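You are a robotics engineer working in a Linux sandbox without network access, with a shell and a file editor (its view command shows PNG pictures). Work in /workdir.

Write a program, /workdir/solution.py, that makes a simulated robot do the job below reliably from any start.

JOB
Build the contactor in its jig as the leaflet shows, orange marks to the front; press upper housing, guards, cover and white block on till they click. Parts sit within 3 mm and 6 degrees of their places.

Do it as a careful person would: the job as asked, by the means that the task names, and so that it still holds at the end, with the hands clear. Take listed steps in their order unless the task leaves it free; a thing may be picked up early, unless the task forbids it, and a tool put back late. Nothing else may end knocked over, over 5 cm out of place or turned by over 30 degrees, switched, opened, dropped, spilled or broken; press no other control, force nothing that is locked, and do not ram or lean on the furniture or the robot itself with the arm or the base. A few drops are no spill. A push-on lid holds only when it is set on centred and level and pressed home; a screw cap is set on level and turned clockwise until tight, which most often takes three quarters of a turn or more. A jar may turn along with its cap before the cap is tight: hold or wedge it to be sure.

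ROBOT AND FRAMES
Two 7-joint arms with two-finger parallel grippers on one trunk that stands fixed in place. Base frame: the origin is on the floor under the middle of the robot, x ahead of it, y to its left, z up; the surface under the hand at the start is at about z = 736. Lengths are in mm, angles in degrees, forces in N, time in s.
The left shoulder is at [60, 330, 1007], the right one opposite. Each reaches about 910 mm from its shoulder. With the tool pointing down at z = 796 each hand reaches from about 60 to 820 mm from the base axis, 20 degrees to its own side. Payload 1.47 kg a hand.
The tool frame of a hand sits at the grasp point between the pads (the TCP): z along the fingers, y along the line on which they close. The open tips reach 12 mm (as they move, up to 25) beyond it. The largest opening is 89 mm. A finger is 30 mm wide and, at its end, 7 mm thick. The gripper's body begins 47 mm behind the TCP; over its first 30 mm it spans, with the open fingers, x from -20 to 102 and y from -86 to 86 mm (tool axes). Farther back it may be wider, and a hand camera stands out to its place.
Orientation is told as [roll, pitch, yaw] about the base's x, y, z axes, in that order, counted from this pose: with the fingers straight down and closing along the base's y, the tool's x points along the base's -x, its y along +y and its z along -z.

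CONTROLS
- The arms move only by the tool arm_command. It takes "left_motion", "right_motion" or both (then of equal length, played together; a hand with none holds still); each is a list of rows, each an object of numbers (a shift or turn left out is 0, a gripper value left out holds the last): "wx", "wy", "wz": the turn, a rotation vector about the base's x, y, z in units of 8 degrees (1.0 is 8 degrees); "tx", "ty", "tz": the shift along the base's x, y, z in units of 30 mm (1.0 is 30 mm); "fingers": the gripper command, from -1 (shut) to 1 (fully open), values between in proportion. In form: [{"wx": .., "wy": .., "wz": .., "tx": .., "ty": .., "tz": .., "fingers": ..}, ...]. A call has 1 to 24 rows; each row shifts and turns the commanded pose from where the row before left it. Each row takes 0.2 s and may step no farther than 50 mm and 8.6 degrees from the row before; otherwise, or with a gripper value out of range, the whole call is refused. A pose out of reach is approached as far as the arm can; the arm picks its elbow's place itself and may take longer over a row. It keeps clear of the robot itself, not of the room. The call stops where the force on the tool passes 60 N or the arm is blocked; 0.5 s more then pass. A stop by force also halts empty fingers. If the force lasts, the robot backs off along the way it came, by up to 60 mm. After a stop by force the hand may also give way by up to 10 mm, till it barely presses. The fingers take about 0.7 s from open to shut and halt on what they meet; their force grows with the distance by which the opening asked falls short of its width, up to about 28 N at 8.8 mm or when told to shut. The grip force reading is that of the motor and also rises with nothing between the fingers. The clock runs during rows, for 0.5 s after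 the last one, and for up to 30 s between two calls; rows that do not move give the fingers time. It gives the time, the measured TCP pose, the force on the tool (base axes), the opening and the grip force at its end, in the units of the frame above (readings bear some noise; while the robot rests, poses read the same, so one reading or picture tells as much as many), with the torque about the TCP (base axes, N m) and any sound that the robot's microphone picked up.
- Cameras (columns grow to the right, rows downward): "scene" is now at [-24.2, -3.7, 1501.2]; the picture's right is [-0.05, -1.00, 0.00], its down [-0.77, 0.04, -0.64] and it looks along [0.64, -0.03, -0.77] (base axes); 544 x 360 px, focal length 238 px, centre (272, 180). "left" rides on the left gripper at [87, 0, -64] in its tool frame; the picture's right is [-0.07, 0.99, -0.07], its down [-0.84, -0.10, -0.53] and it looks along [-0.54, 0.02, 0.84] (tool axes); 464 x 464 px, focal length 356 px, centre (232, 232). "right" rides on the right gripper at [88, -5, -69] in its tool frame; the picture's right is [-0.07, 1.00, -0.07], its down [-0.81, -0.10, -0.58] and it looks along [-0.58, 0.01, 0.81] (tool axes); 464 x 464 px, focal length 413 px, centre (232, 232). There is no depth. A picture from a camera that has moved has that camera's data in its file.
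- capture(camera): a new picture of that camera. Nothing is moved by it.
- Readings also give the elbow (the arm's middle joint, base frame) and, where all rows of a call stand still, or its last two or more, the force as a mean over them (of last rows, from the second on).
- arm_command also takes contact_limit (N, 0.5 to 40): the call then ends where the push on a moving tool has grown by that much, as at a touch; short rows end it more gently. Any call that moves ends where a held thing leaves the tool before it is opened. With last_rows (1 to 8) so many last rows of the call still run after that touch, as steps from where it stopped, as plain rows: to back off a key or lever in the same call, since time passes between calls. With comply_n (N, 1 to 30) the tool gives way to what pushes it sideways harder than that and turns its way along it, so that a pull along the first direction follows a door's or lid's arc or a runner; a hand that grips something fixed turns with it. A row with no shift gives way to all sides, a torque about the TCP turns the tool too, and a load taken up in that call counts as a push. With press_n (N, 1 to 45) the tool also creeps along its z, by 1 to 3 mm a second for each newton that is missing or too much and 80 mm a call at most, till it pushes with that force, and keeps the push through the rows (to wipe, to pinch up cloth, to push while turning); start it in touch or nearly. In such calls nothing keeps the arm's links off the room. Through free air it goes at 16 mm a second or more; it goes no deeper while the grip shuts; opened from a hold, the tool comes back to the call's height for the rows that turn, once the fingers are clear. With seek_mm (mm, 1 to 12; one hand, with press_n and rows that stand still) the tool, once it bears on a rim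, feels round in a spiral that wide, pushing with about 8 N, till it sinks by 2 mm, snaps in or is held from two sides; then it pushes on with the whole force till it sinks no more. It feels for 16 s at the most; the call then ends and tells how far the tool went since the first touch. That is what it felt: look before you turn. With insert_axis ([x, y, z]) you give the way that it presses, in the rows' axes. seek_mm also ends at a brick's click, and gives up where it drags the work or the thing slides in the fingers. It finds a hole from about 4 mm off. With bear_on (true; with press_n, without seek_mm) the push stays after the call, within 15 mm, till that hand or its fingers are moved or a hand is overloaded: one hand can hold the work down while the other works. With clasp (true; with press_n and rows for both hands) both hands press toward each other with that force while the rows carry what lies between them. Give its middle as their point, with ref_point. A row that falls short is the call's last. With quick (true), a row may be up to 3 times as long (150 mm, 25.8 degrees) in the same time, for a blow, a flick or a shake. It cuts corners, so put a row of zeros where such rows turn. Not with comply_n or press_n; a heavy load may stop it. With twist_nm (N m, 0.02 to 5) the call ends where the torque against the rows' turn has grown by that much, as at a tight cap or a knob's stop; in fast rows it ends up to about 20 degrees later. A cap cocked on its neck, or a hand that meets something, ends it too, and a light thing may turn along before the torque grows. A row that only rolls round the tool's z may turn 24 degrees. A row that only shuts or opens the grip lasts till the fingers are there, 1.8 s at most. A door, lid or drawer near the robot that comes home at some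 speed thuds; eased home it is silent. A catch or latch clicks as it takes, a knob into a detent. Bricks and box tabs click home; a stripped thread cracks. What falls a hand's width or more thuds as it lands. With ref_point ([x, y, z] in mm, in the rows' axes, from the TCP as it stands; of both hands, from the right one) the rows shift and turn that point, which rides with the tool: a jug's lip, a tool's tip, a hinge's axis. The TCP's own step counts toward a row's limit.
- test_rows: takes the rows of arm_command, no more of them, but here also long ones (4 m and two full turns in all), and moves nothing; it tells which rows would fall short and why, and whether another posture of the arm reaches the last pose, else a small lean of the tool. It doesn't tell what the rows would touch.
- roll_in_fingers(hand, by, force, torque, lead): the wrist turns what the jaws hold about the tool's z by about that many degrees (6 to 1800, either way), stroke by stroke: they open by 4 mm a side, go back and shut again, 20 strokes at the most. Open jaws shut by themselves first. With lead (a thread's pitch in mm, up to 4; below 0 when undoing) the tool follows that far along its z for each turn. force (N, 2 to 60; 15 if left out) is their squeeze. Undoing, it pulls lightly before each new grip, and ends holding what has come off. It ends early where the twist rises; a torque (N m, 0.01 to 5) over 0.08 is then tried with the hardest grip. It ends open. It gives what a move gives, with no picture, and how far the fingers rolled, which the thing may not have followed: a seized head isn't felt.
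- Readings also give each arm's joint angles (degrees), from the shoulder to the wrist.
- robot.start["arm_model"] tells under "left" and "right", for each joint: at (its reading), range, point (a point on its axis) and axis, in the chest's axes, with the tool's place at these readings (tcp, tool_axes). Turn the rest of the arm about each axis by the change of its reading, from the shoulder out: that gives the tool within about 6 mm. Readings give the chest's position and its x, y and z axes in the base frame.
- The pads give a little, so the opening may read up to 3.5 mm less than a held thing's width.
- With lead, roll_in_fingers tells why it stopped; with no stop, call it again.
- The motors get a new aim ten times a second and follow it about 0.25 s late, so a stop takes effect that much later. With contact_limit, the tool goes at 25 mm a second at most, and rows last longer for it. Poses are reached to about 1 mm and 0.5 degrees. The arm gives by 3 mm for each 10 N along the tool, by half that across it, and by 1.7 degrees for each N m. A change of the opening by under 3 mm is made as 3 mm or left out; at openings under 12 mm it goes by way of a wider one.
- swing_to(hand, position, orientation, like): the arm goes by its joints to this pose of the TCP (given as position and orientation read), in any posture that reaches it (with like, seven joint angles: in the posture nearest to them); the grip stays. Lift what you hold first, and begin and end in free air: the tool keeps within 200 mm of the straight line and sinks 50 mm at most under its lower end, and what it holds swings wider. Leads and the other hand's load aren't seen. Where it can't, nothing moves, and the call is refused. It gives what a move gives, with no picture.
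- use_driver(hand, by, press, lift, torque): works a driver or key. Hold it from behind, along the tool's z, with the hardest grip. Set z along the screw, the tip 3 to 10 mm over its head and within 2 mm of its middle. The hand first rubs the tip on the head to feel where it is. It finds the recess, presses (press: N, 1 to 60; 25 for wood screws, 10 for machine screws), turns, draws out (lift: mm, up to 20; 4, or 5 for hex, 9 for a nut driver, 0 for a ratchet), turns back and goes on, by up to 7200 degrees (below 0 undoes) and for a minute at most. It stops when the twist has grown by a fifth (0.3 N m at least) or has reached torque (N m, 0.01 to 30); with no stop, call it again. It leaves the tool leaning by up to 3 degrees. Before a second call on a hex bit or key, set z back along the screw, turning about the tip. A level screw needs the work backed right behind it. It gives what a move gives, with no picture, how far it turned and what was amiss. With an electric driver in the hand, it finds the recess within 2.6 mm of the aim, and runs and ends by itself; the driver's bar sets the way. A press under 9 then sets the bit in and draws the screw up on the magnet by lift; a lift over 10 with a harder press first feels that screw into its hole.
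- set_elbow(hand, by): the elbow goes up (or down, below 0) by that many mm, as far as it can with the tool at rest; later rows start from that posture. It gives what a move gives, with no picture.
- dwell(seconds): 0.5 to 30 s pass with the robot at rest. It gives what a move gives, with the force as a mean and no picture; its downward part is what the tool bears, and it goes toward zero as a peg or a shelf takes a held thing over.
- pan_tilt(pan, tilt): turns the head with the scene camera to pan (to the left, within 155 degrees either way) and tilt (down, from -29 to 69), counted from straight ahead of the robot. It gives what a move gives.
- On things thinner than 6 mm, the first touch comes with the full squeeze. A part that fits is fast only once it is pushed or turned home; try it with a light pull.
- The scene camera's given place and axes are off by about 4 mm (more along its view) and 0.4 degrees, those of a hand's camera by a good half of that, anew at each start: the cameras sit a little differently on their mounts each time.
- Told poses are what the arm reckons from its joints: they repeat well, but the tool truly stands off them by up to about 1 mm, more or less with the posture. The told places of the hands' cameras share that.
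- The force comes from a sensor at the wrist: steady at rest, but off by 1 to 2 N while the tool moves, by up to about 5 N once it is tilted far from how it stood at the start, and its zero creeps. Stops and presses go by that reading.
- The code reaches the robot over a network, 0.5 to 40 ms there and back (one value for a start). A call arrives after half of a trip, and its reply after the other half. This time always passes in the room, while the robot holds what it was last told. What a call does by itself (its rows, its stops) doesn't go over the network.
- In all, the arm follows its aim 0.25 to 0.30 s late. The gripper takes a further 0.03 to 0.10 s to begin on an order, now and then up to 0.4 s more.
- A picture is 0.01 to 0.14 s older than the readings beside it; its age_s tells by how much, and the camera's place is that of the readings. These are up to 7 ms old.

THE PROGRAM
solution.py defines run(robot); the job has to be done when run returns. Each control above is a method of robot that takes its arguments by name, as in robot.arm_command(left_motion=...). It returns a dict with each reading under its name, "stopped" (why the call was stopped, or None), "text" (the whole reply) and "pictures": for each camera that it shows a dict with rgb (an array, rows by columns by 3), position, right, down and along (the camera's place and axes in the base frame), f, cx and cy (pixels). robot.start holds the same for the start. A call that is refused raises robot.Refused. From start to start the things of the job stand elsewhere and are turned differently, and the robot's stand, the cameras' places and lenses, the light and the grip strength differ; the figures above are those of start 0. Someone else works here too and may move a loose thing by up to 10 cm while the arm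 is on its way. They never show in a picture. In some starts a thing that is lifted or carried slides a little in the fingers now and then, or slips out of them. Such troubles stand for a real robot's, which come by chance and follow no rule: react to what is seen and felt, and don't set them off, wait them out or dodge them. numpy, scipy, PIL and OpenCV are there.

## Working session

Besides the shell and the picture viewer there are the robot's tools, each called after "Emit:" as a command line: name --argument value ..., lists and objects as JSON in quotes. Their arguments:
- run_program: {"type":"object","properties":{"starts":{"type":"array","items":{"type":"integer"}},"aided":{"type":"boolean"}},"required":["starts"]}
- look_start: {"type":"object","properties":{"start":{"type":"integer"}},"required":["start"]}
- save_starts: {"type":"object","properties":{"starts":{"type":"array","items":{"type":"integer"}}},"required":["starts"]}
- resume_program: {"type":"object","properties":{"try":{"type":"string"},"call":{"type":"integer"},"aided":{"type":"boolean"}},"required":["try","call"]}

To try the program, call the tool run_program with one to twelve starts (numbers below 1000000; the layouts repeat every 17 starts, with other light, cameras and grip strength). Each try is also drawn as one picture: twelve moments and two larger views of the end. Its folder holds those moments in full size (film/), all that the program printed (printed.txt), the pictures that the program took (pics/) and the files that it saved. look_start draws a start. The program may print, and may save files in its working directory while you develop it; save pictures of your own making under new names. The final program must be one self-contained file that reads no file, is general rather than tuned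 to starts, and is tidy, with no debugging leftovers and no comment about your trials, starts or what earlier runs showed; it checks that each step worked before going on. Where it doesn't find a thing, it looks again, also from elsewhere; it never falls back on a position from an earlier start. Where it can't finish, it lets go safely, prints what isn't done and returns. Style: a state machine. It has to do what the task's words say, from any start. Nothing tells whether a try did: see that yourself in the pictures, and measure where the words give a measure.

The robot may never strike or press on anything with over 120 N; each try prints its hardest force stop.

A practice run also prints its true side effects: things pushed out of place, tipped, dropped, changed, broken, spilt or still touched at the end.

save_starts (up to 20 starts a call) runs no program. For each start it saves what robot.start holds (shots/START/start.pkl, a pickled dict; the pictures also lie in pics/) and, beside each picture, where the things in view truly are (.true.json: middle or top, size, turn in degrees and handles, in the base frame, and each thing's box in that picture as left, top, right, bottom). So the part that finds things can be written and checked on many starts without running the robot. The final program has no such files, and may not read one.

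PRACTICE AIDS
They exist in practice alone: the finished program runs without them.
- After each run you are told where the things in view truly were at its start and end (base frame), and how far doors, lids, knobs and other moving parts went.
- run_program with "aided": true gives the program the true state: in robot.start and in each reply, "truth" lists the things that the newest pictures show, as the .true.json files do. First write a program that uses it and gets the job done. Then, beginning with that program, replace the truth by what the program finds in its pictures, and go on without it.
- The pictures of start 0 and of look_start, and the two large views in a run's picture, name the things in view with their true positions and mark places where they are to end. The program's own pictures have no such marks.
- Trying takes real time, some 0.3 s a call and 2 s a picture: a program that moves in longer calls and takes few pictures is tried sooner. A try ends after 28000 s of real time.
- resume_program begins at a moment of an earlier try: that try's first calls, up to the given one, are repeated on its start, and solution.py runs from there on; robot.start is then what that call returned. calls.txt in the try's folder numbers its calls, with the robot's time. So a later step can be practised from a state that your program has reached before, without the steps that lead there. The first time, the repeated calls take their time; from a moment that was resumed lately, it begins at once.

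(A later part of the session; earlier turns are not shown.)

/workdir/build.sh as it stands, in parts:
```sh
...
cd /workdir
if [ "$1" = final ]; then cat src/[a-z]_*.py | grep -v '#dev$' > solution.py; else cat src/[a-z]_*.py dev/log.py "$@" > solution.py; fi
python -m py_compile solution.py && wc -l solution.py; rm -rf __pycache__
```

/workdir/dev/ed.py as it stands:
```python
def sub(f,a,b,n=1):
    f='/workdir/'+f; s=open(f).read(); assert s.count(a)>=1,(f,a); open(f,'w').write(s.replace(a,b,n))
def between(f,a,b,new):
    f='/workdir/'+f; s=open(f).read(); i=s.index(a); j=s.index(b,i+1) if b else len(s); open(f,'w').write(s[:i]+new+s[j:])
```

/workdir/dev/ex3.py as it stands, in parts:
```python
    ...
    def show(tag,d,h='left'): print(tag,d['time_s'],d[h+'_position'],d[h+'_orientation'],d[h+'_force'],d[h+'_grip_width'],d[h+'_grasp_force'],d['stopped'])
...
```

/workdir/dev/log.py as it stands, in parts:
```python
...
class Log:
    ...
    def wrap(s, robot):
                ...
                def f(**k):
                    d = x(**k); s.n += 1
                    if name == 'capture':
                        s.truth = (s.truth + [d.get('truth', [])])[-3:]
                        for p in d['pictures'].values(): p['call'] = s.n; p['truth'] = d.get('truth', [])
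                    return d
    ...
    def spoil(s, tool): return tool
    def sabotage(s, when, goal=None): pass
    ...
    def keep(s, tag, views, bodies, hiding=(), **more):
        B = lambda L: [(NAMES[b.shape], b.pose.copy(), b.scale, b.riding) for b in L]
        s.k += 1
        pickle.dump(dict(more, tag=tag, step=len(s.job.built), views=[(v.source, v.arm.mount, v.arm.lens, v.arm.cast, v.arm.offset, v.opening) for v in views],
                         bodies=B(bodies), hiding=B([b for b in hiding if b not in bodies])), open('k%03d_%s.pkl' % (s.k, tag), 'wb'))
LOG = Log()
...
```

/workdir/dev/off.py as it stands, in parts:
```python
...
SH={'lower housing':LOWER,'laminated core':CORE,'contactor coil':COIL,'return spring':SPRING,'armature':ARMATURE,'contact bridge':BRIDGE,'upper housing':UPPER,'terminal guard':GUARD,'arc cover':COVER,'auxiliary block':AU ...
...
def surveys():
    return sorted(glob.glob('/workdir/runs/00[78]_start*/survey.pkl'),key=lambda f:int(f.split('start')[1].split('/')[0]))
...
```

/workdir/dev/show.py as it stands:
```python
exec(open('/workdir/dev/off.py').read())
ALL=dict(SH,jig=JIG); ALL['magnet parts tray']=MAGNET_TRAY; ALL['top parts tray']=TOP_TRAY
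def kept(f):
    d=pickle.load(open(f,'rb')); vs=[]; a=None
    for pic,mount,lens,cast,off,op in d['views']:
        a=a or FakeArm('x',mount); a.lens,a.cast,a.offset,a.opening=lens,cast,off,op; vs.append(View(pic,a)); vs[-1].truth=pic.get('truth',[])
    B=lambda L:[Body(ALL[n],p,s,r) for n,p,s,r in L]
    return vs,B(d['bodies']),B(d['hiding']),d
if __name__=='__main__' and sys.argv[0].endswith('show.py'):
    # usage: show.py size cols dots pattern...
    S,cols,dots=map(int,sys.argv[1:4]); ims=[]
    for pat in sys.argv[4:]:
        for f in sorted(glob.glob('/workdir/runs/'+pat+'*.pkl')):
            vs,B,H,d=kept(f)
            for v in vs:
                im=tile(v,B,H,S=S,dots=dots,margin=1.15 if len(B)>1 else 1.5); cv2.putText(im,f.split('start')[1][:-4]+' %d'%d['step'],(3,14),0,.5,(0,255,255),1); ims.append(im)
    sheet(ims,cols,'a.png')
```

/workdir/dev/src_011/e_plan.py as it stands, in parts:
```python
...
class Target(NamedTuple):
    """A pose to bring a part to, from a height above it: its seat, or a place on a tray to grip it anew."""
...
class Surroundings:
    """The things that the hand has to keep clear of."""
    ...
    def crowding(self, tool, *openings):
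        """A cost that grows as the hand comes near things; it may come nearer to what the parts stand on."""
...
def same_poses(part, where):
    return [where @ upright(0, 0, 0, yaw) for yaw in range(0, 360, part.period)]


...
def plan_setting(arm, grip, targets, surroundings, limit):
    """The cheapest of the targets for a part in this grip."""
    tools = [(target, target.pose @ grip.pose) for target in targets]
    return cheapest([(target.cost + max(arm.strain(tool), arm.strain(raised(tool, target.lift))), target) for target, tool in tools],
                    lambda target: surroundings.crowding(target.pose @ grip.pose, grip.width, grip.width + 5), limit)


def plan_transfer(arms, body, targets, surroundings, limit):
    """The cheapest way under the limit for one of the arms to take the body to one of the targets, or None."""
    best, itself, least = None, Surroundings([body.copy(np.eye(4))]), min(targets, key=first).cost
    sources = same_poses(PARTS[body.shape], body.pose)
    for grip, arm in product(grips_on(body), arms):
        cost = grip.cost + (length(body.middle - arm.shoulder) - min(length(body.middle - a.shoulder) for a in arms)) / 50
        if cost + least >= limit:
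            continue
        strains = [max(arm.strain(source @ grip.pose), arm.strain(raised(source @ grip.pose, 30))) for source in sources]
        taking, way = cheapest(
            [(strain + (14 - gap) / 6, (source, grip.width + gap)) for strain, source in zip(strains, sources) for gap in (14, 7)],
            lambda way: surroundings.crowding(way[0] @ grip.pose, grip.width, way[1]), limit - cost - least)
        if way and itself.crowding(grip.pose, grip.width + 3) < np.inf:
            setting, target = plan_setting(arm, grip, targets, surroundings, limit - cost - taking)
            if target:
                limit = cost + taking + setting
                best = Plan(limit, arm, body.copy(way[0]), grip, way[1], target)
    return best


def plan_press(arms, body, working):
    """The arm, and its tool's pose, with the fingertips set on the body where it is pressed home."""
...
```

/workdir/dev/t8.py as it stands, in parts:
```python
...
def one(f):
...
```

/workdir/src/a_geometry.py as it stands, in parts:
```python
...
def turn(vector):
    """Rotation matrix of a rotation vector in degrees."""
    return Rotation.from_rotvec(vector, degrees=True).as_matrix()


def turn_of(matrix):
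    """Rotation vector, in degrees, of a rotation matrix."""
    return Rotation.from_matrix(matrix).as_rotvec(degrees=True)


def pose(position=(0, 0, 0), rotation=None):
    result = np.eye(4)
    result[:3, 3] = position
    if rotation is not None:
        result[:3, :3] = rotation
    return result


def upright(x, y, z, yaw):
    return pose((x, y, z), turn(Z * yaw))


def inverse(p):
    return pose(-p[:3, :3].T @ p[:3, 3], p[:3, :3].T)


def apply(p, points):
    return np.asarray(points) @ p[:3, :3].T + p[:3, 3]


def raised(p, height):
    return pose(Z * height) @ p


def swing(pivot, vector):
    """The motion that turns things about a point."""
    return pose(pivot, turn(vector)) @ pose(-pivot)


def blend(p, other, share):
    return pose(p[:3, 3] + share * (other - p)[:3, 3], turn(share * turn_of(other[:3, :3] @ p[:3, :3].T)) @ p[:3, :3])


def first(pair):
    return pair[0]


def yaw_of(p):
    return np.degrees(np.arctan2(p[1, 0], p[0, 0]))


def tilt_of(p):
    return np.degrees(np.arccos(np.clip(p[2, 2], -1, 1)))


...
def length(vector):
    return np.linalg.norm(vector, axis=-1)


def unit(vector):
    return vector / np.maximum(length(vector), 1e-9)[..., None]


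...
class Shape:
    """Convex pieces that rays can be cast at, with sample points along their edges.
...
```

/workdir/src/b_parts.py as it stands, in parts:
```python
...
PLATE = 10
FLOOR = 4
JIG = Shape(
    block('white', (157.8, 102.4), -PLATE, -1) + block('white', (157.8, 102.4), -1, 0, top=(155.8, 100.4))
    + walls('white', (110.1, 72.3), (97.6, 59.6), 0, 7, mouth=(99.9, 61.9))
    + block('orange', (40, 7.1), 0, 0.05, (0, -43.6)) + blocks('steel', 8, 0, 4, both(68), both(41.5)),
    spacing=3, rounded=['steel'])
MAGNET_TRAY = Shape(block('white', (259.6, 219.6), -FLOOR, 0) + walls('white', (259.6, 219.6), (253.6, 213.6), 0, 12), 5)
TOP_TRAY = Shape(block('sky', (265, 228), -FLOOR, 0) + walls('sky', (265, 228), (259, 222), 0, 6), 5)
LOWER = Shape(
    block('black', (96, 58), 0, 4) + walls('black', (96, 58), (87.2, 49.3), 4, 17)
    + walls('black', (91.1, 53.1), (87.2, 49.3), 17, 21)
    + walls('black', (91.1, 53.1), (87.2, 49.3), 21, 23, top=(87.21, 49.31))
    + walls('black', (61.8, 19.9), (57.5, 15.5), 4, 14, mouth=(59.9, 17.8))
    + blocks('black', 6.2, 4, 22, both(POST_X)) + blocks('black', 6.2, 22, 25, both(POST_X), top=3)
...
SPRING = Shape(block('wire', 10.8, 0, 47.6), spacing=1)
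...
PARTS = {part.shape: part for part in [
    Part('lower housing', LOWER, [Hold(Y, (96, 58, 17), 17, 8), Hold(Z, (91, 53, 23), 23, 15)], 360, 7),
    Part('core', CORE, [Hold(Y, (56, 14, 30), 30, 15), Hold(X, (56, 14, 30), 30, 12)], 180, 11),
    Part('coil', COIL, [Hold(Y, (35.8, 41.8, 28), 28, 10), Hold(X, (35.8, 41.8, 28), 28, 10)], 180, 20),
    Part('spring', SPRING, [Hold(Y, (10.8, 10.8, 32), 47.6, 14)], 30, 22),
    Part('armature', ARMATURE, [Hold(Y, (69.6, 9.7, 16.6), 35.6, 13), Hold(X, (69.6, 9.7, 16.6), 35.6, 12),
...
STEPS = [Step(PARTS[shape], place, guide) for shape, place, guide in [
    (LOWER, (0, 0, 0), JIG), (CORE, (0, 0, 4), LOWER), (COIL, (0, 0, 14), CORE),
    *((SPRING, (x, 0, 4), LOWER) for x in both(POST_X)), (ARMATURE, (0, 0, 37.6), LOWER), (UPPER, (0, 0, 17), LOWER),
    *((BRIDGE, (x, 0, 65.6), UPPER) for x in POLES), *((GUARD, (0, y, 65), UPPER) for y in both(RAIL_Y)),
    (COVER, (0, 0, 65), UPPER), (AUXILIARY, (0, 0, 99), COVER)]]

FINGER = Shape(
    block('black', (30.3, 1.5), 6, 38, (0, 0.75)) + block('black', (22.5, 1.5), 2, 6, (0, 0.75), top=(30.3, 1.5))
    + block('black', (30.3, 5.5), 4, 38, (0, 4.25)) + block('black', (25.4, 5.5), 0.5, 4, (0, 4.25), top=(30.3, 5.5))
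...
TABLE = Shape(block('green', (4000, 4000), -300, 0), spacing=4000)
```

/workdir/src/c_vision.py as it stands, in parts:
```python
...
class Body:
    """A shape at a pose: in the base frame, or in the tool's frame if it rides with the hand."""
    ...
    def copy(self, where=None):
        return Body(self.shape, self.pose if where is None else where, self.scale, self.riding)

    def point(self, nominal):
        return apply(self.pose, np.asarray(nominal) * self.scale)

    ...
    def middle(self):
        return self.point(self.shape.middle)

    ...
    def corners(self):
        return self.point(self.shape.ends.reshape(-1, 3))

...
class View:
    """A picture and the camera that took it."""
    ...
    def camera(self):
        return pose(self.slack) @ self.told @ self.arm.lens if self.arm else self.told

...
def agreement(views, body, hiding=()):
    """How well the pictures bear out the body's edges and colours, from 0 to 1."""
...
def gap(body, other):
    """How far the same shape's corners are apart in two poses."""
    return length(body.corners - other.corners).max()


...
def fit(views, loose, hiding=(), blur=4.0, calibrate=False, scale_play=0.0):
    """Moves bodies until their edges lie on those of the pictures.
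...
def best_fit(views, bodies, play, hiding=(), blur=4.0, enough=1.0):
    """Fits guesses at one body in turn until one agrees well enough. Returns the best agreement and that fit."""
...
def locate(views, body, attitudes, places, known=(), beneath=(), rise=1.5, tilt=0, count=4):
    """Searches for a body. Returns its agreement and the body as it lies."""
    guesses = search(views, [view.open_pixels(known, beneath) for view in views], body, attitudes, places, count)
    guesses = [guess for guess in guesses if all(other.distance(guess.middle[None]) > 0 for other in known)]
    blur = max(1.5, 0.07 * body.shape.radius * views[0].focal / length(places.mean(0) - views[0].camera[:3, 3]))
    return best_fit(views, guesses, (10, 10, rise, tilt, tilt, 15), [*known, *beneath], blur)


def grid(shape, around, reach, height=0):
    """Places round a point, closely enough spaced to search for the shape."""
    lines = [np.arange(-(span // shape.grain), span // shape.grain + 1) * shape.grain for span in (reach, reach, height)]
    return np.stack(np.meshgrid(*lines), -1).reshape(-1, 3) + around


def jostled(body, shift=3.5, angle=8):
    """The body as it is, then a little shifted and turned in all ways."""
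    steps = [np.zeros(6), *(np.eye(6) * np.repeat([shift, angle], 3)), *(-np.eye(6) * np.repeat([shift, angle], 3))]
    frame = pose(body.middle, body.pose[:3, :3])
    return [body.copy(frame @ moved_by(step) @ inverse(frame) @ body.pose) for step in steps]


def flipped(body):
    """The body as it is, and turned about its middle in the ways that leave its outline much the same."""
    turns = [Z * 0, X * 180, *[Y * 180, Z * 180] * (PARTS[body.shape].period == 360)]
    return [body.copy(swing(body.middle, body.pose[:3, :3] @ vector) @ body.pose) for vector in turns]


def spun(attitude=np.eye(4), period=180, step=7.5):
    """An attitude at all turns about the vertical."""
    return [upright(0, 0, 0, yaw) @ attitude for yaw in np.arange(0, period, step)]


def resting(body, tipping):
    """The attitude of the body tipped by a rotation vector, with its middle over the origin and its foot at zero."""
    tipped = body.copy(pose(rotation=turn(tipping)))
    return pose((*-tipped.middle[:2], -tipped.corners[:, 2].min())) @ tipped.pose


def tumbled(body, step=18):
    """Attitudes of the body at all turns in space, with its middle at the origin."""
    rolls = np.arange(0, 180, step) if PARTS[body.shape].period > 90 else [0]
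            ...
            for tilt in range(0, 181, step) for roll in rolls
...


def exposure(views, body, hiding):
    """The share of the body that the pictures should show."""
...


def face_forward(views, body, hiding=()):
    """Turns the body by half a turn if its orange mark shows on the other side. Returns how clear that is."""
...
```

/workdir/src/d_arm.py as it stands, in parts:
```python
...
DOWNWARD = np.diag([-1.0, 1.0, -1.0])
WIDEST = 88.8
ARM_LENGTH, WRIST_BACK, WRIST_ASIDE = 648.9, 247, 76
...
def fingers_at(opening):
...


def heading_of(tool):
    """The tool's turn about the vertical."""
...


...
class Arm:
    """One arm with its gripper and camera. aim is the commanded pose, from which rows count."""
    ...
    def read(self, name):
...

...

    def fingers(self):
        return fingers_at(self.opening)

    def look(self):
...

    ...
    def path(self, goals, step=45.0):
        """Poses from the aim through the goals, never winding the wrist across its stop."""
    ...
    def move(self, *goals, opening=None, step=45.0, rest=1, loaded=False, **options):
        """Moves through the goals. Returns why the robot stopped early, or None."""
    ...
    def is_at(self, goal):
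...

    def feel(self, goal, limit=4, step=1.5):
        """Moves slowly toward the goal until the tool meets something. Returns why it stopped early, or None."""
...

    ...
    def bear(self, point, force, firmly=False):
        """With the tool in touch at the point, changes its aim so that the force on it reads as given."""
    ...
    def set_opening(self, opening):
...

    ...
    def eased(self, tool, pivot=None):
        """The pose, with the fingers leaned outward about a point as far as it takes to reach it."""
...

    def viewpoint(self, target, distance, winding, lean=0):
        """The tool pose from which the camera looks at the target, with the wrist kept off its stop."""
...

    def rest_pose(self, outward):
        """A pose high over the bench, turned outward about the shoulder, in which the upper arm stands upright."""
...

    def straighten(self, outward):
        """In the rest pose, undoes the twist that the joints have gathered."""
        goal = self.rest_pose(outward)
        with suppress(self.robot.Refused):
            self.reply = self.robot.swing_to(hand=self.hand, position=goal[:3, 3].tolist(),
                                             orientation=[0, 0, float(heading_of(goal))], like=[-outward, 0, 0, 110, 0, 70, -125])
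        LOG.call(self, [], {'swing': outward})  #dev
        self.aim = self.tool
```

```bash
cd /workdir && cat > src/f_job.py <<'E'


# ---------------------------------------------------------------- what is where

SEEN, SURE = 0.3, 0.55
TIPPINGS = [Z * 0, X * 90, Y * 90, X * 180, X * -90, Y * -90]


class Bench:
    """What the robot knows of the bench. Parts are loose, built in, or lost (then with their last known pose)."""

    def __init__(self):
        self.scale = 0.97
        self.jig, self.trays = None, []
        self.loose, self.built, self.lost = [], [], []

    @property
    def step(self):
        return STEPS[len(self.built)]

    @property
    def things(self):
        return [self.jig, *self.trays, *self.loose, *self.built] if self.jig else []

    def others(self, body):
        return [thing for thing in self.things if thing is not body]

    def surroundings(self, but=None):
        return Surroundings([Body(TABLE, pose(Z * (self.floor - FLOOR))), *self.others(but)])

    @property
    def floor(self):
        """The height on which the parts stand in their trays."""
        return self.jig.pose[2, 3] + FLOOR - PLATE * self.scale

    @property
    def top(self):
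        return max(body.corners[:, 2].max() for body in [self.jig, *self.built])

    @property
    def guide(self):
        return next(body for body in [self.jig, *self.built] if body.shape is self.step.guide)

    @property
    def seat(self):
        x, y, _ = self.guide.point((*self.step.place[:2], self.guide.shape.high[2]))
        return upright(x, y, self.jig.point(self.step.place)[2], yaw_of(self.guide.pose))

    def seat_for(self, where):
        """The seat, turned the way that is nearest to a pose of the part."""
        twist = yaw_of(where) - yaw_of(self.seat)
        return self.seat @ upright(0, 0, 0, twist - wrap(twist, self.step.part.period) * (self.step.part.shape is not SPRING))

    def is_seated(self, body):
        seated = body.copy(self.seat_for(body.pose))
        miss, angle = body.middle - seated.middle, length(turn_of((inverse(seated.pose) @ body.pose)[:3, :3]))
        LOG('seated?', miss, angle)  #dev
        return (body.shape is self.step.part.shape and length(miss[:2]) < 2.4 and angle < 5
                and -4.5 < miss[2] < 2.6 + bool(self.step.part.press))

    def is_in_the_way(self, body):
        return (abs(apply(inverse(self.jig.pose), body.point(body.shape.points))[:, :2]) < LOWER.high[:2] + 10).all(1).any()

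    def seats(self, body):
        lift = self.top + 14 - self.seat[2, 3]
        return [Target(0, where, lift, True) for where in same_poses(self.step.part, self.seat) if body.shape is self.step.part.shape]

    def stopovers(self, body):
        """Poses on the freest spot of each tray: the nearer to upright, the cheaper."""
        points, targets = self.surroundings(body).points[:, :2], []
        for tray in self.trays:
            spots = tray.point([(x, y, 0) for x in range(-80, 81, 10) for y in range(-60, 61, 10)])
            spot = max(spots, key=lambda spot: min(70, length(points - spot[:2]).min()) - spot[0] / 20)
            for tipping in TIPPINGS if length(points - spot[:2]).min() > body.shape.high[:2].max() else []:
                undone = any(abs(hold.axis @ tipping) == length(tipping) for hold in PARTS[body.shape].holds)
                cost = length(tipping) / 4.5 + 10 * (not undone) + length(spot - body.middle) / 100
                targets += [Target(cost, pose(spot) @ where, 25, False) for where in spun(resting(body, tipping), 360, 30)]
        return targets

    def lose(self, body):
        for group in (self.loose, self.built):
            if body in group:
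                group.remove(body)
        self.lost.append(body)

    def take_stock(self, views):
        """Counts as lost each part that should show in the pictures and does not."""
        def is_gone(body):
            return exposure(views, body, self.things) > 0.55 and agreement(views, body, self.things) < 0.15

        for body in filter(is_gone, list(self.loose)):
            LOG.body('GONE', body)  #dev
            self.lose(body)
        while self.built and is_gone(self.built[-1]):
            LOG.body('GONE built', self.built[-1])  #dev
            self.lose(self.built[-1])

    def grounded(self, places):
        """The places, let down on the table, the trays or the jig."""
        places[:, 2] = self.floor - FLOOR
        for thing in (*self.trays, self.jig):
            places[(abs(apply(inverse(thing.pose), places)) < thing.shape.high * self.scale)[:, :2].all(1), 2] = thing.pose[2, 3]
        return places

    def guesses(self, views, body, centre):
        """Yields agreements and poses for a lost part: as it was, lying flat, leaning on something, fallen on the work."""
        parts, supports = [*self.loose, *self.built], [self.jig, *self.trays]
        yield best_fit(views, jostled(body), (3, 3, 3, 5, 5, 5), self.things, enough=SURE)
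        places, flat = self.grounded(grid(body.shape, centre, 150)), []
        for tipping, period in zip(TIPPINGS, (1, 180) if body.shape is SPRING else (180, 360, 360, 180)):
            flat.append(locate(views, body, spun(resting(body, tipping), period), places, parts, supports))
        flat.sort(key=first, reverse=True)
        yield from flat[:2]
        if flat[0][0] > 0.08:
            places = grid(body.shape, flat[0][1].middle + Z * 4, body.shape.radius / 2, 9)
            yield locate(views, body, tumbled(body), places, beneath=self.things, rise=10, tilt=15, count=20)
        if length((centre - self.jig.middle)[:2]) < 90:
            height = (self.top - self.floor) / 2 + 10
            places = grid(body.shape, (*self.jig.middle[:2], self.floor + height + 10), 55, height)
            twins = [part for part in parts if part.shape is body.shape]
            yield locate(views, body, tumbled(body), places, twins, self.things, rise=10, tilt=15, count=20)


# ---------------------------------------------------------------- the job

HEAD_TURNS = [(0, 50), (18, 56), (-18, 56), (0, 40)]
ASIDE, AHEAD = 38, 0
TRIAL_SHIFTS = [(0, 0), (2.5, 0), (-2.5, 0), (0, 2.5), (0, -2.5)]
PRESS_LOADS = (10, 20, 30, 38, 44, 48, 48)
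MOST_TRIES = 14


class Stuck(Exception):
    """The job cannot go on."""


class Job:
    """The state machine. Each state is a method that returns the next state."""

    def __init__(self, robot):
        self.robot, self.bench = robot, Bench()
        self.arms = [Arm(robot, 'left'), Arm(robot, 'right')]
        self.head_turns = list(HEAD_TURNS)
        self.arm = self.body = self.held = self.plan = None
        self.surveyed = self.misses = 0
        self.tries = [0] * len(STEPS)

    @property
    def clicked(self):
        """Whether as many clicks have been heard as are due with the present part."""
        return sum(arm.clicks for arm in self.arms) >= sum(bool(step.part.press) for step in STEPS[:len(self.bench.built) + 1])

    @property
    def holding(self):
        return self.arm.opening > max(0, self.plan.grip.width - SQUEEZE) + 2.5

    def count_try(self, worth=1):
        self.tries[len(self.bench.built)] += worth
        if max(self.tries) > MOST_TRIES:
            raise Stuck(f'the {self.bench.step.part.name} does not go in')

    def use(self, arm):
        if self.arm not in (None, arm):
            self.rest(ASIDE)
        self.arm = arm

    def rest(self, outward):
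        self.cross(self.arm.rest_pose(outward))
        self.arm.straighten(outward)

    def cross(self, goal, **options):
        """Moves the working hand to the goal, over whatever stands on the way. Returns why it stopped early, or None."""
        arm = self.arm
        line = np.linspace(arm.aim[:2, 3], goal[:2, 3], 40)
        margin = 105 + 2.5 * (180 - min(tilt_of(arm.aim), tilt_of(goal)))
        top = max((thing.corners[:, 2].max() for thing in self.bench.things
                   if length(line - thing.middle[:2]).min() < thing.shape.radius + margin), default=0)
        load = np.vstack([body.corners for body in fingers_at(20) + fingers_at(70) + [self.held] * bool(self.held)])
        level = top + 12 - min((load @ tool[2, :3]).min() for tool in arm.path([goal]))
        return arm.move(*(arm.eased(raised(end, level - end[2, 3])) for end in (arm.aim, goal) if end[2, 3] < level), goal, **options)

    def travel(self, goal, **options):
        """The same, with a second go from a fresh posture if the joints run out. Returns whether the hand got there."""
        if 'out of reach' in (self.cross(goal, **options) or '') and not self.arm.is_at(goal):
            self.rest(AHEAD)
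            self.cross(goal, **options)
        return self.arm.is_at(goal)

    def look_at(self, point, distance, winding, lean=0, opening=WIDEST):
        arm, surroundings = self.arm, self.bench.surroundings()
        for more in range(0, 300, 20):
            tool = arm.viewpoint(point, distance + more, winding, lean)
            if not surroundings.crowding(raised(tool, -15), opening):
                break
        self.travel(tool, opening=opening, rest=2)
        return arm.look()

    def look_round(self, point, distance=330):
        windings = (50, 170, 290) if self.arm.winding(self.arm.aim) < 180 else (290, 170, 50)
        return [self.look_at(point, distance, winding) for winding in windings]

    def make_plan(self, bodies):
        bench = self.bench
        for targets_of, limit in ((bench.seats, 16), (bench.stopovers, 80)):
            plans = [(plan_transfer(self.arms, body, targets_of(body), bench.surroundings(body), limit), body) for body in bodies]
            if any(plan for plan, _ in plans):
                self.plan, self.body = min((option for option in plans if option[0]), key=lambda option: option[0].cost)
                LOG('plan %.1f grip %.1f' % (self.plan.cost, self.plan.grip.cost), self.plan.arm.hand, self.plan.grip.width, self.plan.opening, self.plan.grip.pose[:3, 2:].T.ravel(), self.plan.target.is_seat or 'STOPOVER%.0f' % tilt_of(self.plan.target.pose))  #dev
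                return
        raise Stuck(f'the {PARTS[bodies[0].shape].name} cannot be gripped where it lies')

    def lower(self, tool):
        """Lowers the held part toward a tool pose and lets the lead-ins guide it. Returns whether it got there."""
        arm, lead, goal = self.arm, self.bench.step.part.lead, tool
        arm.move(raised(tool, self.plan.target.lift), raised(tool, lead + 3), step=4, contact_limit=5)
        unloaded, level = arm.read('force'), tool[2, 3]
        for _ in range(4):
            arm.feel(raised(tool, -3), step=1.2)
            touch = arm.tool[2, 3]
            LOG('  lower', (arm.tool - tool)[:3, 3])  #dev
            if touch < level + 1 or not self.holding:
                break
            for load in (4, 7, 9, 9, 9):
                if arm.bear(apply(arm.tool, self.held.pose[:3, 3]), unloaded + Z * load) or arm.tool[2, 3] < touch - 1.2:
                    break
            tool = pose((*arm.tool[:2, 3], level), tool[:3, :3])
            arm.move(raised(tool, arm.tool[2, 3] - level), loaded=True)
            if arm.tool[2, 3] > touch - 0.4:
                break
        miss = (arm.tool - goal)[:3, 3]
        return length(miss[:2]) < 6 and miss[2] < max(min(3, lead / 2), lead - 12)

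    def release(self, where, gap):
        self.arm.set_opening(self.plan.grip.width + gap)
        self.body, self.held = Body(self.held.shape, where, self.bench.scale), None
        self.bench.loose.append(self.body)
        self.arm.move(raised(self.arm.aim, 30), step=10)

    def identify(self, guess):
        """Looks at a guess from close by and from all sides. Returns the part as it lies, if it is there."""
        things = self.bench.things
        views = self.look_round(guess.middle, 215)
        guesses = [body for flip in flipped(guess) for body in jostled(flip)]
        score, body = best_fit(views, guesses, (3, 3, 3, 8, 8, 8), things)
        if body.shape is SPRING and tilt_of(body.pose) > 90:
            body = flipped(body)[1]
        if PARTS[body.shape].period == 360:
            face_forward(views, body, things)
        LOG.body('IDENT %.2f %.2f' % (score, exposure(views, body, things)), body)  #dev
        LOG.keep('ident', views, [body], things, guess=guess.pose)  #dev
        is_twin = any(thing.shape is body.shape and length(thing.middle - body.middle) < 6 for thing in things)
        return body if score > SEEN + 0.1 and not is_twin else None

    # ---- states

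    def clear_view(self):
        for arm in self.arms:
            self.use(arm)
        return self.look_over_bench

    def look_over_bench(self):
        """Finds the jig and the trays with the head camera."""
        self.use(None)
        if not self.head_turns:
            raise Stuck('the jig and its trays were not found')
        pan, tilt = self.head_turns.pop(0)
        self.robot.pan_tilt(pan=pan, tilt=tilt)
        view = View(self.robot.capture(camera='scene')['pictures']['scene'])
        bench, found = Bench(), []
        for shape in (MAGNET_TRAY, JIG, TOP_TRAY):
            places = grid(shape, (600, 0, BENCH_HEIGHT - shape.low[2]), 500)
            score, body = locate([view], Body(shape, np.eye(4), bench.scale), spun(), places, found, rise=0)
            LOG('scene', score)  #dev
            if score < 0.22:
                return self.look_over_bench
            found.append(body)
        bench.jig, bench.trays = found[1], [found[2], found[0]]
        self.bench, self.surveyed = bench, 0
        return self.calibrate

    def calibrate(self):
        """Measures the jig from several sides, which also tells how the hand camera sits. The second arm is matched to the first."""
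        bench = self.bench
        tray = bench.trays[self.surveyed]
        self.use(min(self.arms, key=lambda arm: (arm is self.arm, length(tray.middle - arm.shoulder))))
        arm, jig, views, places = self.arm, bench.jig.copy(), [], []
        for distance, winding, lean in ((330, 40, 0), (215, 40, 20), (215, 150, 0), (330, 270, 15), (215, 270, 0)):
            views.append(self.look_at(jig.middle, distance, winding, lean, opening=75))
            score, jig = locate(views[-1:], jig, [pose(rotation=jig.pose[:3, :3])], grid(JIG, jig.pose[:3, 3], 50), rise=20, count=2)
            LOG('  jig view', score)  #dev
            if score < 0.2:
                return self.look_over_bench
            places.append(jig.pose[:3, 3])
        for view, place in zip(views, places):
            view.slack = places[-1] - place
        arm.cast = np.median([view.cast for view in views], 0)
        clear = face_forward(views, jig)
        for blur in (3.5, 1.5):
            fit(views, [(jig, jig.pose, (20, 20, 20, 0, 0, 10))], blur=blur, calibrate=True, scale_play=0.04)
        LOG.keep('calibrate', views, [jig])  #dev
        LOG('jig', jig.pose[:3, 3], yaw_of(jig.pose), jig.scale * 100, agreement(views, jig), clear, arm.lens[:3, 3])  #dev
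        if agreement(views, jig) < SURE or clear < SEEN:
            return self.look_over_bench
        if self.surveyed:
            arm.match((jig.pose - bench.jig.pose)[:3, 3])
            bench.jig.scale = bench.scale = (bench.scale + jig.scale) / 2
        else:
            bench.jig, bench.scale = jig, jig.scale
        return self.survey

    def survey(self):
        """Finds the parts on the next tray."""
        bench, found = self.bench, []
        tray = bench.trays[self.surveyed]
        tray.pose[2, 3], tray.scale = bench.floor, bench.scale
        views = self.look_round(tray.point(Z * 15))
        fit(views, [(tray, tray.pose, (20, 20, 0, 0, 0, 5))], blur=12)
        for part in sorted(TRAY_PARTS[tray.shape], key=lambda part: -part.shape.radius):
            unseen = Body(part.shape, tray.pose, bench.scale)
            score, body = locate(views, unseen, spun(period=180 if part.period > 90 else 1),
                                 grid(part.shape, tray.pose[:3, 3], 170), found, rise=0.7)
            if body: LOG.body('survey %.2f' % score, body)  #dev
            if score < SEEN:
                bench.lose(unseen)
                continue
            if part.period == 360:
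                face_forward(views, body, [tray, *found])
            found.append(body)
        fit(views, [(tray, tray.pose, (20, 20, 0, 0, 0, 5))], found, blur=4)
        LOG.keep('survey', views, [tray, *found])  #dev
        bench.loose += found
        self.surveyed += 1
        return self.calibrate if self.surveyed < len(bench.trays) else self.choose

    def choose(self):
        """Picks the next part of the leaflet, or one that has fallen in its way, and the arm that takes it."""
        bench = self.bench
        if len(bench.built) == len(STEPS):
            return self.finish
        LOG('=====', len(bench.built), bench.step.part.name, self.tries[len(bench.built)])  #dev
        if bench.lost:
            return self.find
        self.count_try()
        strays = [body for body in bench.loose if bench.is_in_the_way(body)]
        if len(strays) == 1 and bench.is_seated(strays[0]):
            self.body = strays[0]
            return self.inspect
        self.make_plan(strays or [body for body in bench.loose if body.shape is bench.step.part.shape])
        self.use(self.plan.arm)
        return self.approach

    def approach(self):
        """Measures the part from close by."""
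        arm, body, others = self.arm, self.body, self.bench.others(self.body)
        winding = arm.winding(self.plan.body.pose @ self.plan.grip.pose)
        aside = min((w for w in (winding - 90, winding + 90) if 25 < w < 335), key=lambda w: abs(w - arm.winding(arm.aim)))
        views = [self.look_at(body.middle, 205, w) for w in (aside, winding)]
        tilt = 3 * (abs(body.pose[2, :3]).max() < 0.99999)
        score, seen = best_fit(views, jostled(body, angle=0), (4, 4, 0.7 + tilt, tilt, tilt, 4), others, enough=SURE - 0.1)
        LOG.body('close %.2f' % score, seen)  #dev
        LOG.keep('close', views, [seen], others)  #dev
        if score < SEEN:
            self.bench.lose(body)
            return self.choose
        body.pose = seen.pose
        if PARTS[body.shape].period == 360 and face_forward(views, body, others) < 0.2:
            face_forward(self.look_round(body.middle, 205), body, others)
        self.make_plan([body])
        return self.grasp if self.plan.arm is arm else self.choose

    def grasp(self):
        """Makes sure that the part is still there, takes it and lifts it off."""
        arm, plan, body, bench = self.arm, self.plan, self.plan.body, self.bench
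        tool = body.pose @ plan.grip.pose
        height = body.corners[:, 2].max() + 5 - min(apply(tool, f.corners)[:, 2].min() for f in fingers_at(plan.grip.width))
        above = pose(height * unit(Z - tool[2, 1] * tool[:3, 1])) @ tool
        if not self.travel(arm.eased(raised(above, max(0, arm.aim[2, 3] - above[2, 3] - 20))), opening=plan.opening):
            return self.choose
        if arm.move(above, step=5, contact_limit=5):
            return self.back_out
        view, seen = arm.look(), body.copy()
        fit([view], [(seen, pose(body.middle), (2, 2, 0, 0, 0, 2))], blur=3)
        LOG('hover %.2f' % agreement([view], seen), seen.middle - body.middle, (inverse(above) @ arm.tool)[:3, 3])  #dev
        LOG.keep('hover', [view], [seen])  #dev
        if agreement([view], seen, bench.others(self.body)) < 0.2 or gap(seen, body) > 4:
            return self.choose
        arm.feel(tool, step=2.5)
        where = inverse(arm.tool) @ body.pose
        LOG('grasp', (inverse(tool) @ arm.tool)[:3, 3])  #dev
        if not arm.is_at(tool):
            return self.back_out
        arm.set_opening(plan.grip.width - SQUEEZE)
        LOG('grip', arm.opening - plan.grip.width)  #dev
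        if abs(arm.opening - plan.grip.width) > 2.5:
            return self.back_out
        bench.loose.remove(self.body)
        self.held = Body(body.shape, where, bench.scale, riding=True)
        self.held.pose = pose(Y * (self.held.copy(inverse(plan.grip.pose)).middle - self.held.middle)) @ where
        self.misses = 0
        arm.move(raised(above, 15), step=10, rest=0)
        return self.carry

    def back_out(self):
        """Gives up a grasp that met something else than expected."""
        self.arm.set_opening(self.plan.opening)
        self.arm.move(raised(self.arm.aim, 40), step=10)
        self.bench.lose(self.body)
        return self.choose

    def carry(self):
        target = self.plan.target
        goal = raised(target.pose @ inverse(self.held.pose), target.lift)
        LOG.sabotage('carry', goal)  #dev
        arrived = self.holding and self.travel(goal, step=30, rest=2)
        if not self.holding:
            return self.dropped
        if not arrived:
            self.count_try(3)
            return self.take_back
        return self.align

    def align(self):
        """Measures the part in the fingers, where it may have slid, and its guide below in one picture."""
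        arm, held, bench = self.arm, self.held, self.bench
        view = arm.look()
        score, seen = best_fit([view], [held], (3, 0.5, 0.4, 1, 4, 1))
        LOG('align %.2f' % score, (seen.pose - held.pose)[:3, 3], turn_of((seen.pose @ inverse(held.pose))[:3, :3]))  #dev
        LOG.keep('align', [view], [seen, bench.guide], bench.built, prior=held.pose, guide=bench.guide.pose)  #dev
        if held.shape is not SPRING:
            slides = [held.copy(pose(-arm.tool[2, :3] * drop) @ swing(Z * 15, Y * angle) @ held.pose)
                      for angle in (0, 7, -7, 15, -15) for drop in (0, 3, 6, 9)]
            slid_score, slid = best_fit([view], slides, (3, 1, 3, 3, 5, 2), enough=0.7)
            if slid_score > max(score + 0.15, 0.45):
                LOG('SLID %.2f' % slid_score, slid.middle - held.middle, turn_of((slid.pose @ inverse(held.pose))[:3, :3]))  #dev
                held.pose = slid.pose
            elif score < 0.2 and self.plan.target.is_seat:
                return self.take_back
            else:
                held.pose = blend(held.pose, seen.pose, max(0, score))
        LOG.body('held', held.copy(arm.tool @ held.pose))  #dev
        if not self.plan.target.is_seat:
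            return self.set_down
        guide = bench.guide
        score, seen = best_fit([view], [guide], (2, 2, 0.3, 0, 0, 2), [held, *bench.others(guide)])
        LOG('guide %.2f' % score, (inverse(guide.pose) @ seen.pose)[:3, 3])  #dev
        guide.pose = blend(guide.pose, seen.pose, np.clip(1.3 * score, 0, 1))
        return self.insert

    def insert(self):
        """Lowers the part into its seat, and lets go only once it is down."""
        arm, held = self.arm, self.held
        seat = self.bench.seat_for(arm.tool @ held.pose)
        tool = seat @ inverse(held.pose)
        tool = LOG.spoil(tool)  #dev
        is_down = self.lower(pose(turn(Z * heading_of(tool))[:, :2] @ TRIAL_SHIFTS[self.misses]) @ tool)
        if not self.holding:
            return self.dropped
        if not is_down:
            self.misses += 1
            arm.move(raised(arm.aim, self.bench.step.part.lead), step=5)
            return self.carry if self.misses < len(TRIAL_SHIFTS) else self.take_back
        LOG('insert', self.misses, (inverse(seat) @ arm.tool @ held.pose)[:3, 3])  #dev
        self.release(seat, 5)
        return self.inspect

    def inspect(self):
        """Checks in two pictures that the part sits in its seat."""
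        arm, body, bench = self.arm, self.body, self.bench
        winding = arm.winding(arm.aim)
        views = [self.look_at(body.middle, 205, w) for w in (winding, winding + np.copysign(90, 180 - winding))]
        score, seen = best_fit(views, jostled(body), (3, 3, 3, 3, 3, 3), bench.others(body), enough=SURE - 0.1)
        if PARTS[body.shape].period == 360:
            face_forward(views, seen, bench.others(body))
        LOG.body('built %.2f' % score, seen)  #dev
        LOG.keep('inspect', views, [seen], bench.others(body))  #dev
        if score < SEEN:
            bench.lose(body)
            return self.choose
        body.pose = seen.pose
        if not bench.is_seated(body):
            return self.choose
        if not self.clicked:
            return self.press
        bench.loose.remove(body)
        bench.built.append(body)
        return self.choose

    def press(self):
        """Presses the part straight down, harder and harder, until it clicks."""
        body, press = self.body, self.bench.step.part.press
        if not press:
            raise Stuck('a part that had clicked home has come loose')
        self.count_try(2)
        arm, tool = plan_press(self.arms, body, self.arm)
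        self.use(arm)
        if not self.travel(raised(tool, 22), opening=press.opening * body.scale, rest=3):
            return self.inspect
        unloaded = arm.read('force')
        arm.feel(raised(tool, -5), limit=3)
        LOG('top', (arm.tool - tool)[:3, 3])  #dev
        if length((arm.tool - tool)[:3, 3]) < 4.5:
            for load in PRESS_LOADS:
                if arm.bear(body.point(Z * press.height), unloaded + Z * load, firmly=True) or self.clicked:
                    break
            arm.bear(body.point(Z * press.height), unloaded, firmly=True)
        LOG('top after', (arm.tool - tool)[:3, 3], 'clicked', self.clicked)  #dev
        for _ in range(2):
            arm.move(raised(tool, 22), step=8)
        return self.inspect

    def take_back(self):
        """Sends the held part back to a tray, to be gripped anew."""
        grip = self.plan.grip._replace(pose=inverse(self.held.pose))
        target = plan_setting(self.arm, grip, self.bench.stopovers(self.plan.body), self.bench.surroundings(), 80)[1]
        self.plan = self.plan._replace(target=target or Target(0, self.plan.body.pose, 25, False))
        LOG('TAKE BACK', bool(target))  #dev
        return self.carry

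    def set_down(self):
        where = self.plan.target.pose
        tool = where @ inverse(self.held.pose)
        self.arm.move(raised(tool, 20), contact_limit=5)
        self.arm.feel(raised(tool, -6), limit=3)
        LOG('set down', (self.arm.tool - tool)[:3, 3])  #dev
        self.release(where, 14)
        return self.choose

    def dropped(self):
        bench, where = self.bench, self.arm.tool @ self.held.pose
        LOG('DROPPED', where[:3, 3], self.arm.opening)  #dev
        where[2, 3] = bench.seat[2, 3] if length((where - bench.seat)[:2, 3]) < 10 else bench.floor
        bench.lose(Body(self.held.shape, where, bench.scale))
        self.held = None
        self.arm.move(self.arm.eased(raised(self.arm.aim, 40)), step=10)
        return self.choose

    def find(self):
        """Looks for a lost part where it was last known, then farther off."""
        bench = self.bench
        body = bench.lost[0]
        last = np.array([*body.middle[:2], bench.floor + 15])
        ring = [last + turn(Z * angle) @ X * 230 for angle in range(0, 360, 60)]
        visited = []
        for centre in sorted([last, *(thing.middle for thing in (bench.jig, *bench.trays))], key=lambda p: length(p - last)) + ring:
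            if any(length(centre - other) < 60 for other in visited) or centre[0] > FARTHEST:
                continue
            visited.append(centre)
            self.use(min(self.arms, key=lambda arm: length(centre - arm.shoulder) - 60 * (arm is self.arm)))
            views = self.look_round(centre)
            bench.take_stock(views)
            LOG.keep('find', views, [body], bench.things, centre=centre, built=len(bench.built))  #dev
            for score, guess in bench.guesses(views, body, centre):
                if guess: LOG.body('  guess %.2f' % score, guess)  #dev
                found = score > 0.22 and self.identify(guess)
                if found:
                    bench.lost.remove(body)
                    bench.loose.append(found)
                    return self.choose
        raise Stuck(f'the {PARTS[body.shape].name} is nowhere to be seen')

    def give_up(self):
        """Lays down what the hand holds and tells what is left to do."""
        print('Not built in:', ', '.join(step.part.name for step in STEPS[len(self.bench.built):]))
        if self.held:
            self.take_back()
            self.travel(raised(self.plan.target.pose @ inverse(self.held.pose), self.plan.target.lift), step=30)
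            self.set_down()
        return self.finish

    def finish(self):
        self.use(None)


def run(robot):
    robot = LOG.wrap(robot)  #dev
    job = Job(robot)
    LOG.job = job  #dev
    state, fallback = job.clear_view, job.give_up
    while state:
        try:
            state = state()
        except (Stuck, robot.Refused) as trouble:
            print('The job cannot go on:', trouble)
            LOG('STUCK', trouble)  #dev
            state, fallback = fallback, None
E
python - <<'E'
exec(open('/workdir/dev/ed.py').read())
sub('src/b_parts.py',"\nFINGER = Shape(","TRAY_PARTS = {MAGNET_TRAY: [step.part for step in STEPS[:6]], TOP_TRAY: [step.part for step in STEPS[6:]]}\n\nFINGER = Shape(")
sub('src/d_arm.py',"WIDEST = 88.8","WIDEST, SQUEEZE = 88.8, 12")
sub('src/d_arm.py',"    def fingers(self):",'''    def match(self, offset):
        """Takes off the readings from now on by how much this arm sees things elsewhere than the other one."""
        self.offset, self.aim = self.offset + offset, pose(-offset) @ self.aim

    def fingers(self):''')
sub('src/d_arm.py',"""        with suppress(self.robot.Refused):
            self.reply = self.robot.swing_to(hand=self.hand, position=goal[:3, 3].tolist(),
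                                             orientation=[0, 0, float(heading_of(goal))], like=[-outward, 0, 0, 110, 0, 70, -125])
""","""        if self.is_at(goal):
            with suppress(self.robot.Refused):
                self.reply = self.robot.swing_to(hand=self.hand, position=goal[:3, 3].tolist(),
                                                 orientation=[0, 0, float(heading_of(goal))], like=[-outward, 0, 0, 110, 0, 70, -125])
""")
sub('src/f_job.py',"ASIDE, AHEAD = 38, 0","BENCH_HEIGHT, FARTHEST = 740, 830\nASIDE, AHEAD = 38, 0")
sub('src/e_plan.py',"min(targets, key=first).cost","min((t.cost for t in targets), default=limit)")
sub('dev/log.py',"len(s.job.built)","len(s.job.bench.built)")
E
./build.sh; cat dev/t8.py
```

```text
1631 solution.py
exec(open('/workdir/dev/off.py').read())
cal=pickle.load(open('/workdir/dev/cal.pkl','rb'))
MAG=['lower housing','armature','contactor coil','laminated core','return spring','return spring']
TOP=['upper housing','arc cover','auxiliary block','terminal guard','terminal guard','contact bridge','contact bridge','contact bridge']
def one(f):
    r=load(f); out=[]
    for h in('left','right'):
        p,s,L=cal[r['n'],h]; a=r['arms'][h]; a.lens=L; s/=.995
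        a.cast=np.median([v.cast for v in r['V']['jig',h]],0)
        vs=r['V']['tray',h][:2]
        tray=[t for t in r['T'] if 'parts tray' in t['name'] and (t['centre'][1]-p[1,3])*(1 if h=='left' else -1)>0][0]
        known=[]; t0=time.time(); o=[]
        names=MAG if 'mag' in tray['name'] else TOP
        for n in names+sorted(set(names),key=names.index):
            sc,b=locate(vs,Body(SH[n],np.eye(4),s),standing(1 if 'spr' in n else 180),np.array([*tray['centre'][:2],p[2,3]-6]),180,known)
            if b is None: o.append('--'); continue
            t=min((t for t in r['T'] if t['name']==n),key=lambda t:length(b.middle-t['centre']))
            e=length(b.middle-t['centre']); ey=0 if 'spr' in n else abs(wrap(yaw_of(b.pose)-t['yaw'],180))
            if len(known)<len(names):
                o.append('%.2f'%sc+('' if e<2.5 and ey<3 else '(BAD %.0f %.0f)'%(e,ey))); known.append(b)
                if len(known)==len(names): o.append('%.0fs | false'%(time.time()-t0))
            else: o.append('%.2f'%sc)
        out.append((tray['name'][:3],r['n'],' '.join(o)))
    return out
from multiprocessing import Pool
for x in sorted(sum(Pool(2).map(one,surveys()),[])): print(*x)
```

```bash
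cd /workdir && cat dev/t7.py && cat > dev/t20.py <<'E'
# regression: scene search on all saved scene pictures, tray search on kept surveys
exec(open('/workdir/dev/show.py').read())
def tray(f):
    vs,B,H,d=kept(f); t=B[0]; found=[]; o=[]; t0=time.time(); T=[x for v in vs for x in v.truth]
    N={v:k for k,v in SH.items()}
    for part in sorted(TRAY_PARTS[t.shape],key=lambda p:-p.shape.radius):
        sc,b=locate(vs,Body(part.shape,t.pose,t.scale),spun(period=180 if part.period>90 else 1),grid(part.shape,t.pose[:3,3],170),found,rise=.7)
        if not b: o.append('--'); continue
        e=min(length(b.middle-x['centre']) for x in T if x['name']==N[part.shape]); found.append(b)
        o.append('%.2f'%sc+('' if e<3.5 else '(BAD %.0f)'%e))
    return f.split('runs/')[1][:-11]+' '+' '.join(o)+' %.0fs'%(time.time()-t0)
def scene(f):
    r=pickle.load(open(f,'rb')); v=View(r['scene']); found=[]; o=[]; t0=time.time()
    for shape,n in ((MAGNET_TRAY,'magnet parts tray'),(JIG,None),(TOP_TRAY,'top parts tray')):
        sc,b=locate([v],Body(shape,np.eye(4),.97),spun(),grid(shape,(600,0,740-shape.low[2]),500),found,rise=0); found.append(b)
        e=min([length((b.middle-x['centre'])[:2]) for x in r['truth'].values() if x['name']==n],default=0)
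        o.append('%.2f/%.0f'%(sc,e))
    return ' '.join(o)+' %.0fs'%(time.time()-t0)
if __name__=='__main__':
    from multiprocessing import Pool
    print(*Pool(2).map(scene,surveys()),sep=' | ')
    print(*Pool(2).map(tray,sorted(glob.glob('runs/'+sys.argv[1]+'/k*survey.pkl'))),sep='\n')
E
time python dev/t20.py '011*'
```

```text
exec(open('/workdir/dev/off.py').read())
cal=pickle.load(open('/workdir/dev/cal.pkl','rb'))
for f in surveys():
    r=load(f); v=View(r['scene']); o=[]; t0=time.time(); known=[]
    tr={t['name']:t for t in r['T']}
    J=cal[r['n'],'left'][0]
    for sh,z,true,yaw in((MAGNET_TRAY,744,tr['magnet parts tray']['centre'],tr['magnet parts tray']['yaw']),(JIG,750,J[:3,3],yaw_of(J)),(TOP_TRAY,744,tr['top parts tray']['centre'],tr['top parts tray']['yaw'])):
        s,b=locate([v],Body(sh,np.eye(4),.97),standing(),np.array([600,0,z]),500,known,rise=0)
        o+=['| %.2f'%s,(b.pose[:2,3]-true[:2]).round(),'%.0f'%wrap(yaw_of(b.pose)-yaw,180)]; known.append(b)
    print(r['n'],*o,'%.1f'%(time.time()-t0))
0.58/5 0.73/0 0.37/6 3s | 0.59/13 0.70/0 0.39/16 3s | 0.53/12 0.71/0 0.51/5 3s | 0.50/5 0.68/0 0.46/6 3s | 0.61/11 0.74/0 0.45/1 3s | 0.61/8 0.73/0 0.38/16 4s | 0.58/19 0.77/0 0.46/6 3s | 0.64/11 0.71/0 0.42/12 3s | 0.59/9 0.73/0 0.46/12 4s | 0.59/12 0.77/0 0.36/9 3s | 0.61/3 0.68/0 0.37/4 3s | 0.63/3 0.75/0 0.37/22 3s | 0.53/13 0.73/0 0.34/22 3s | 0.63/6 0.72/0 0.48/13 3s | 0.55/9 0.74/0 0.44/3 4s
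011_start1/k002 0.78 0.84 0.87 0.84 0.76 0.63 0.62 0.57 12s
011_start1/k004 0.83 0.71 0.64 0.68 0.67 0.66 15s
011_start13/k002 0.61 0.66 0.87 0.85 0.61 0.58 0.58 0.56 9s
011_start13/k004 0.81 0.73 0.75 0.69 0.63 0.57 16s
011_start2/k002 0.77 0.78 0.86 0.78 0.70 0.63 0.58 0.54 10s
011_start2/k004 0.83 0.62 0.63 0.66 0.70 0.68 18s
011_start7/k002 0.71 0.82 0.88 0.87 0.71 0.68 0.68 0.68 11s
011_start7/k004 0.84 0.70 0.76 0.68 0.69 0.55 18s
real	1m26.505s
user	2m36.456s
sys	0m1.491s
```

Emit:
run_program --starts '[2,7]' --aided true

```text
start 2: the program ran to its end; ended at 775 s after 390 calls; force stops 0; side effects: none; picture: runs/012_start2/film.png
truly, at the start (base frame, mm): lower housing middle [653.0, -327.0, 756.0], turned -95.0 degrees; laminated core middle [504.0, -342.0, 759.0], turned 62.0 degrees; contactor coil middle [540.0, -365.0, 758.0], turned 164.0 degrees; return spring middle [524.0, -462.0, 767.0], turned -36.0 degrees; return spring middle [561.0, -466.0, 767.0], turned -83.0 degrees; armature middle [674.0, -441.0, 763.0], turned 99.0 degrees; contact bridge middle [506.0, 203.0, 751.0], turned -57.0 degrees; contact bridge middle [496.0, 148.0, 751.0], turned -96.0 degrees; contact bridge middle [496.0, 111.0, 751.0], turned 86.0 degrees; upper housing middle [636.0, 148.0, 770.0], turned 109.0 degrees; terminal guard middle [516.0, 12.0, 755.0], turned 31.0 degrees; terminal guard middle [572.0, 39.0, 755.0], turned 89.0 degrees; arc cover middle [639.0, 17.0, 763.0], turned -90.0 degrees; auxiliary block middle [567.0, 128.0, 756.0], turned -163.0 degrees; magnet parts tray middle [592.0, -396.0, 748.0], turned -85.0 degrees; top parts tray middle [583.0, 95.0, 745.0], turned -90.0 degrees
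truly, at the end (base frame, mm): lower housing middle [621.0, -161.0, 762.0], turned -94.0 degrees; upper housing middle [621.0, -161.0, 793.0], turned -94.0 degrees; terminal guard middle [645.0, -163.0, 824.0], turned -94.0 degrees; terminal guard middle [598.0, -159.0, 824.0], turned 86.0 degrees; arc cover middle [621.0, -161.0, 832.0], turned 86.0 degrees; auxiliary block middle [621.0, -161.0, 858.0], turned 86.0 degrees; magnet parts tray middle [591.0, -396.0, 748.0], turned -85.0 degrees

start 7: the program ran to its end; ended at 688 s after 378 calls; force stops 0; side effects: none; picture: runs/012_start7/film.png
truly, at the start (base frame, mm): lower housing middle [728.0, -138.0, 756.0], turned 110.0 degrees; laminated core middle [619.0, -193.0, 758.0], turned 159.0 degrees; contactor coil middle [666.0, -224.0, 757.0], turned -36.0 degrees; return spring middle [691.0, -254.0, 767.0], turned -3.0 degrees; armature middle [769.0, -228.0, 762.0], turned 136.0 degrees; contact bridge middle [444.0, 298.0, 751.0], turned 68.0 degrees; contact bridge middle [474.0, 231.0, 751.0], turned 17.0 degrees; contact bridge middle [498.0, 190.0, 751.0], turned -35.0 degrees; upper housing middle [587.0, 299.0, 770.0], turned -69.0 degrees; terminal guard middle [537.0, 156.0, 755.0], turned 92.0 degrees; terminal guard middle [564.0, 162.0, 755.0], turned -90.0 degrees; arc cover middle [652.0, 187.0, 762.0], turned -13.0 degrees; auxiliary block middle [521.0, 272.0, 756.0], turned 131.0 degrees; top parts tray middle [562.0, 235.0, 745.0], turned -64.0 degrees
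truly, at the end (base frame, mm): lower housing middle [682.0, 46.0, 762.0], turned -76.0 degrees; upper housing middle [682.0, 46.0, 792.0], turned -76.0 degrees; terminal guard middle [660.0, 40.0, 823.0], turned 104.0 degrees; terminal guard middle [705.0, 52.0, 823.0], turned -76.0 degrees; arc cover middle [682.0, 46.0, 830.0], turned -76.0 degrees; auxiliary block middle [682.0, 46.0, 856.0], turned 104.0 degrees
```

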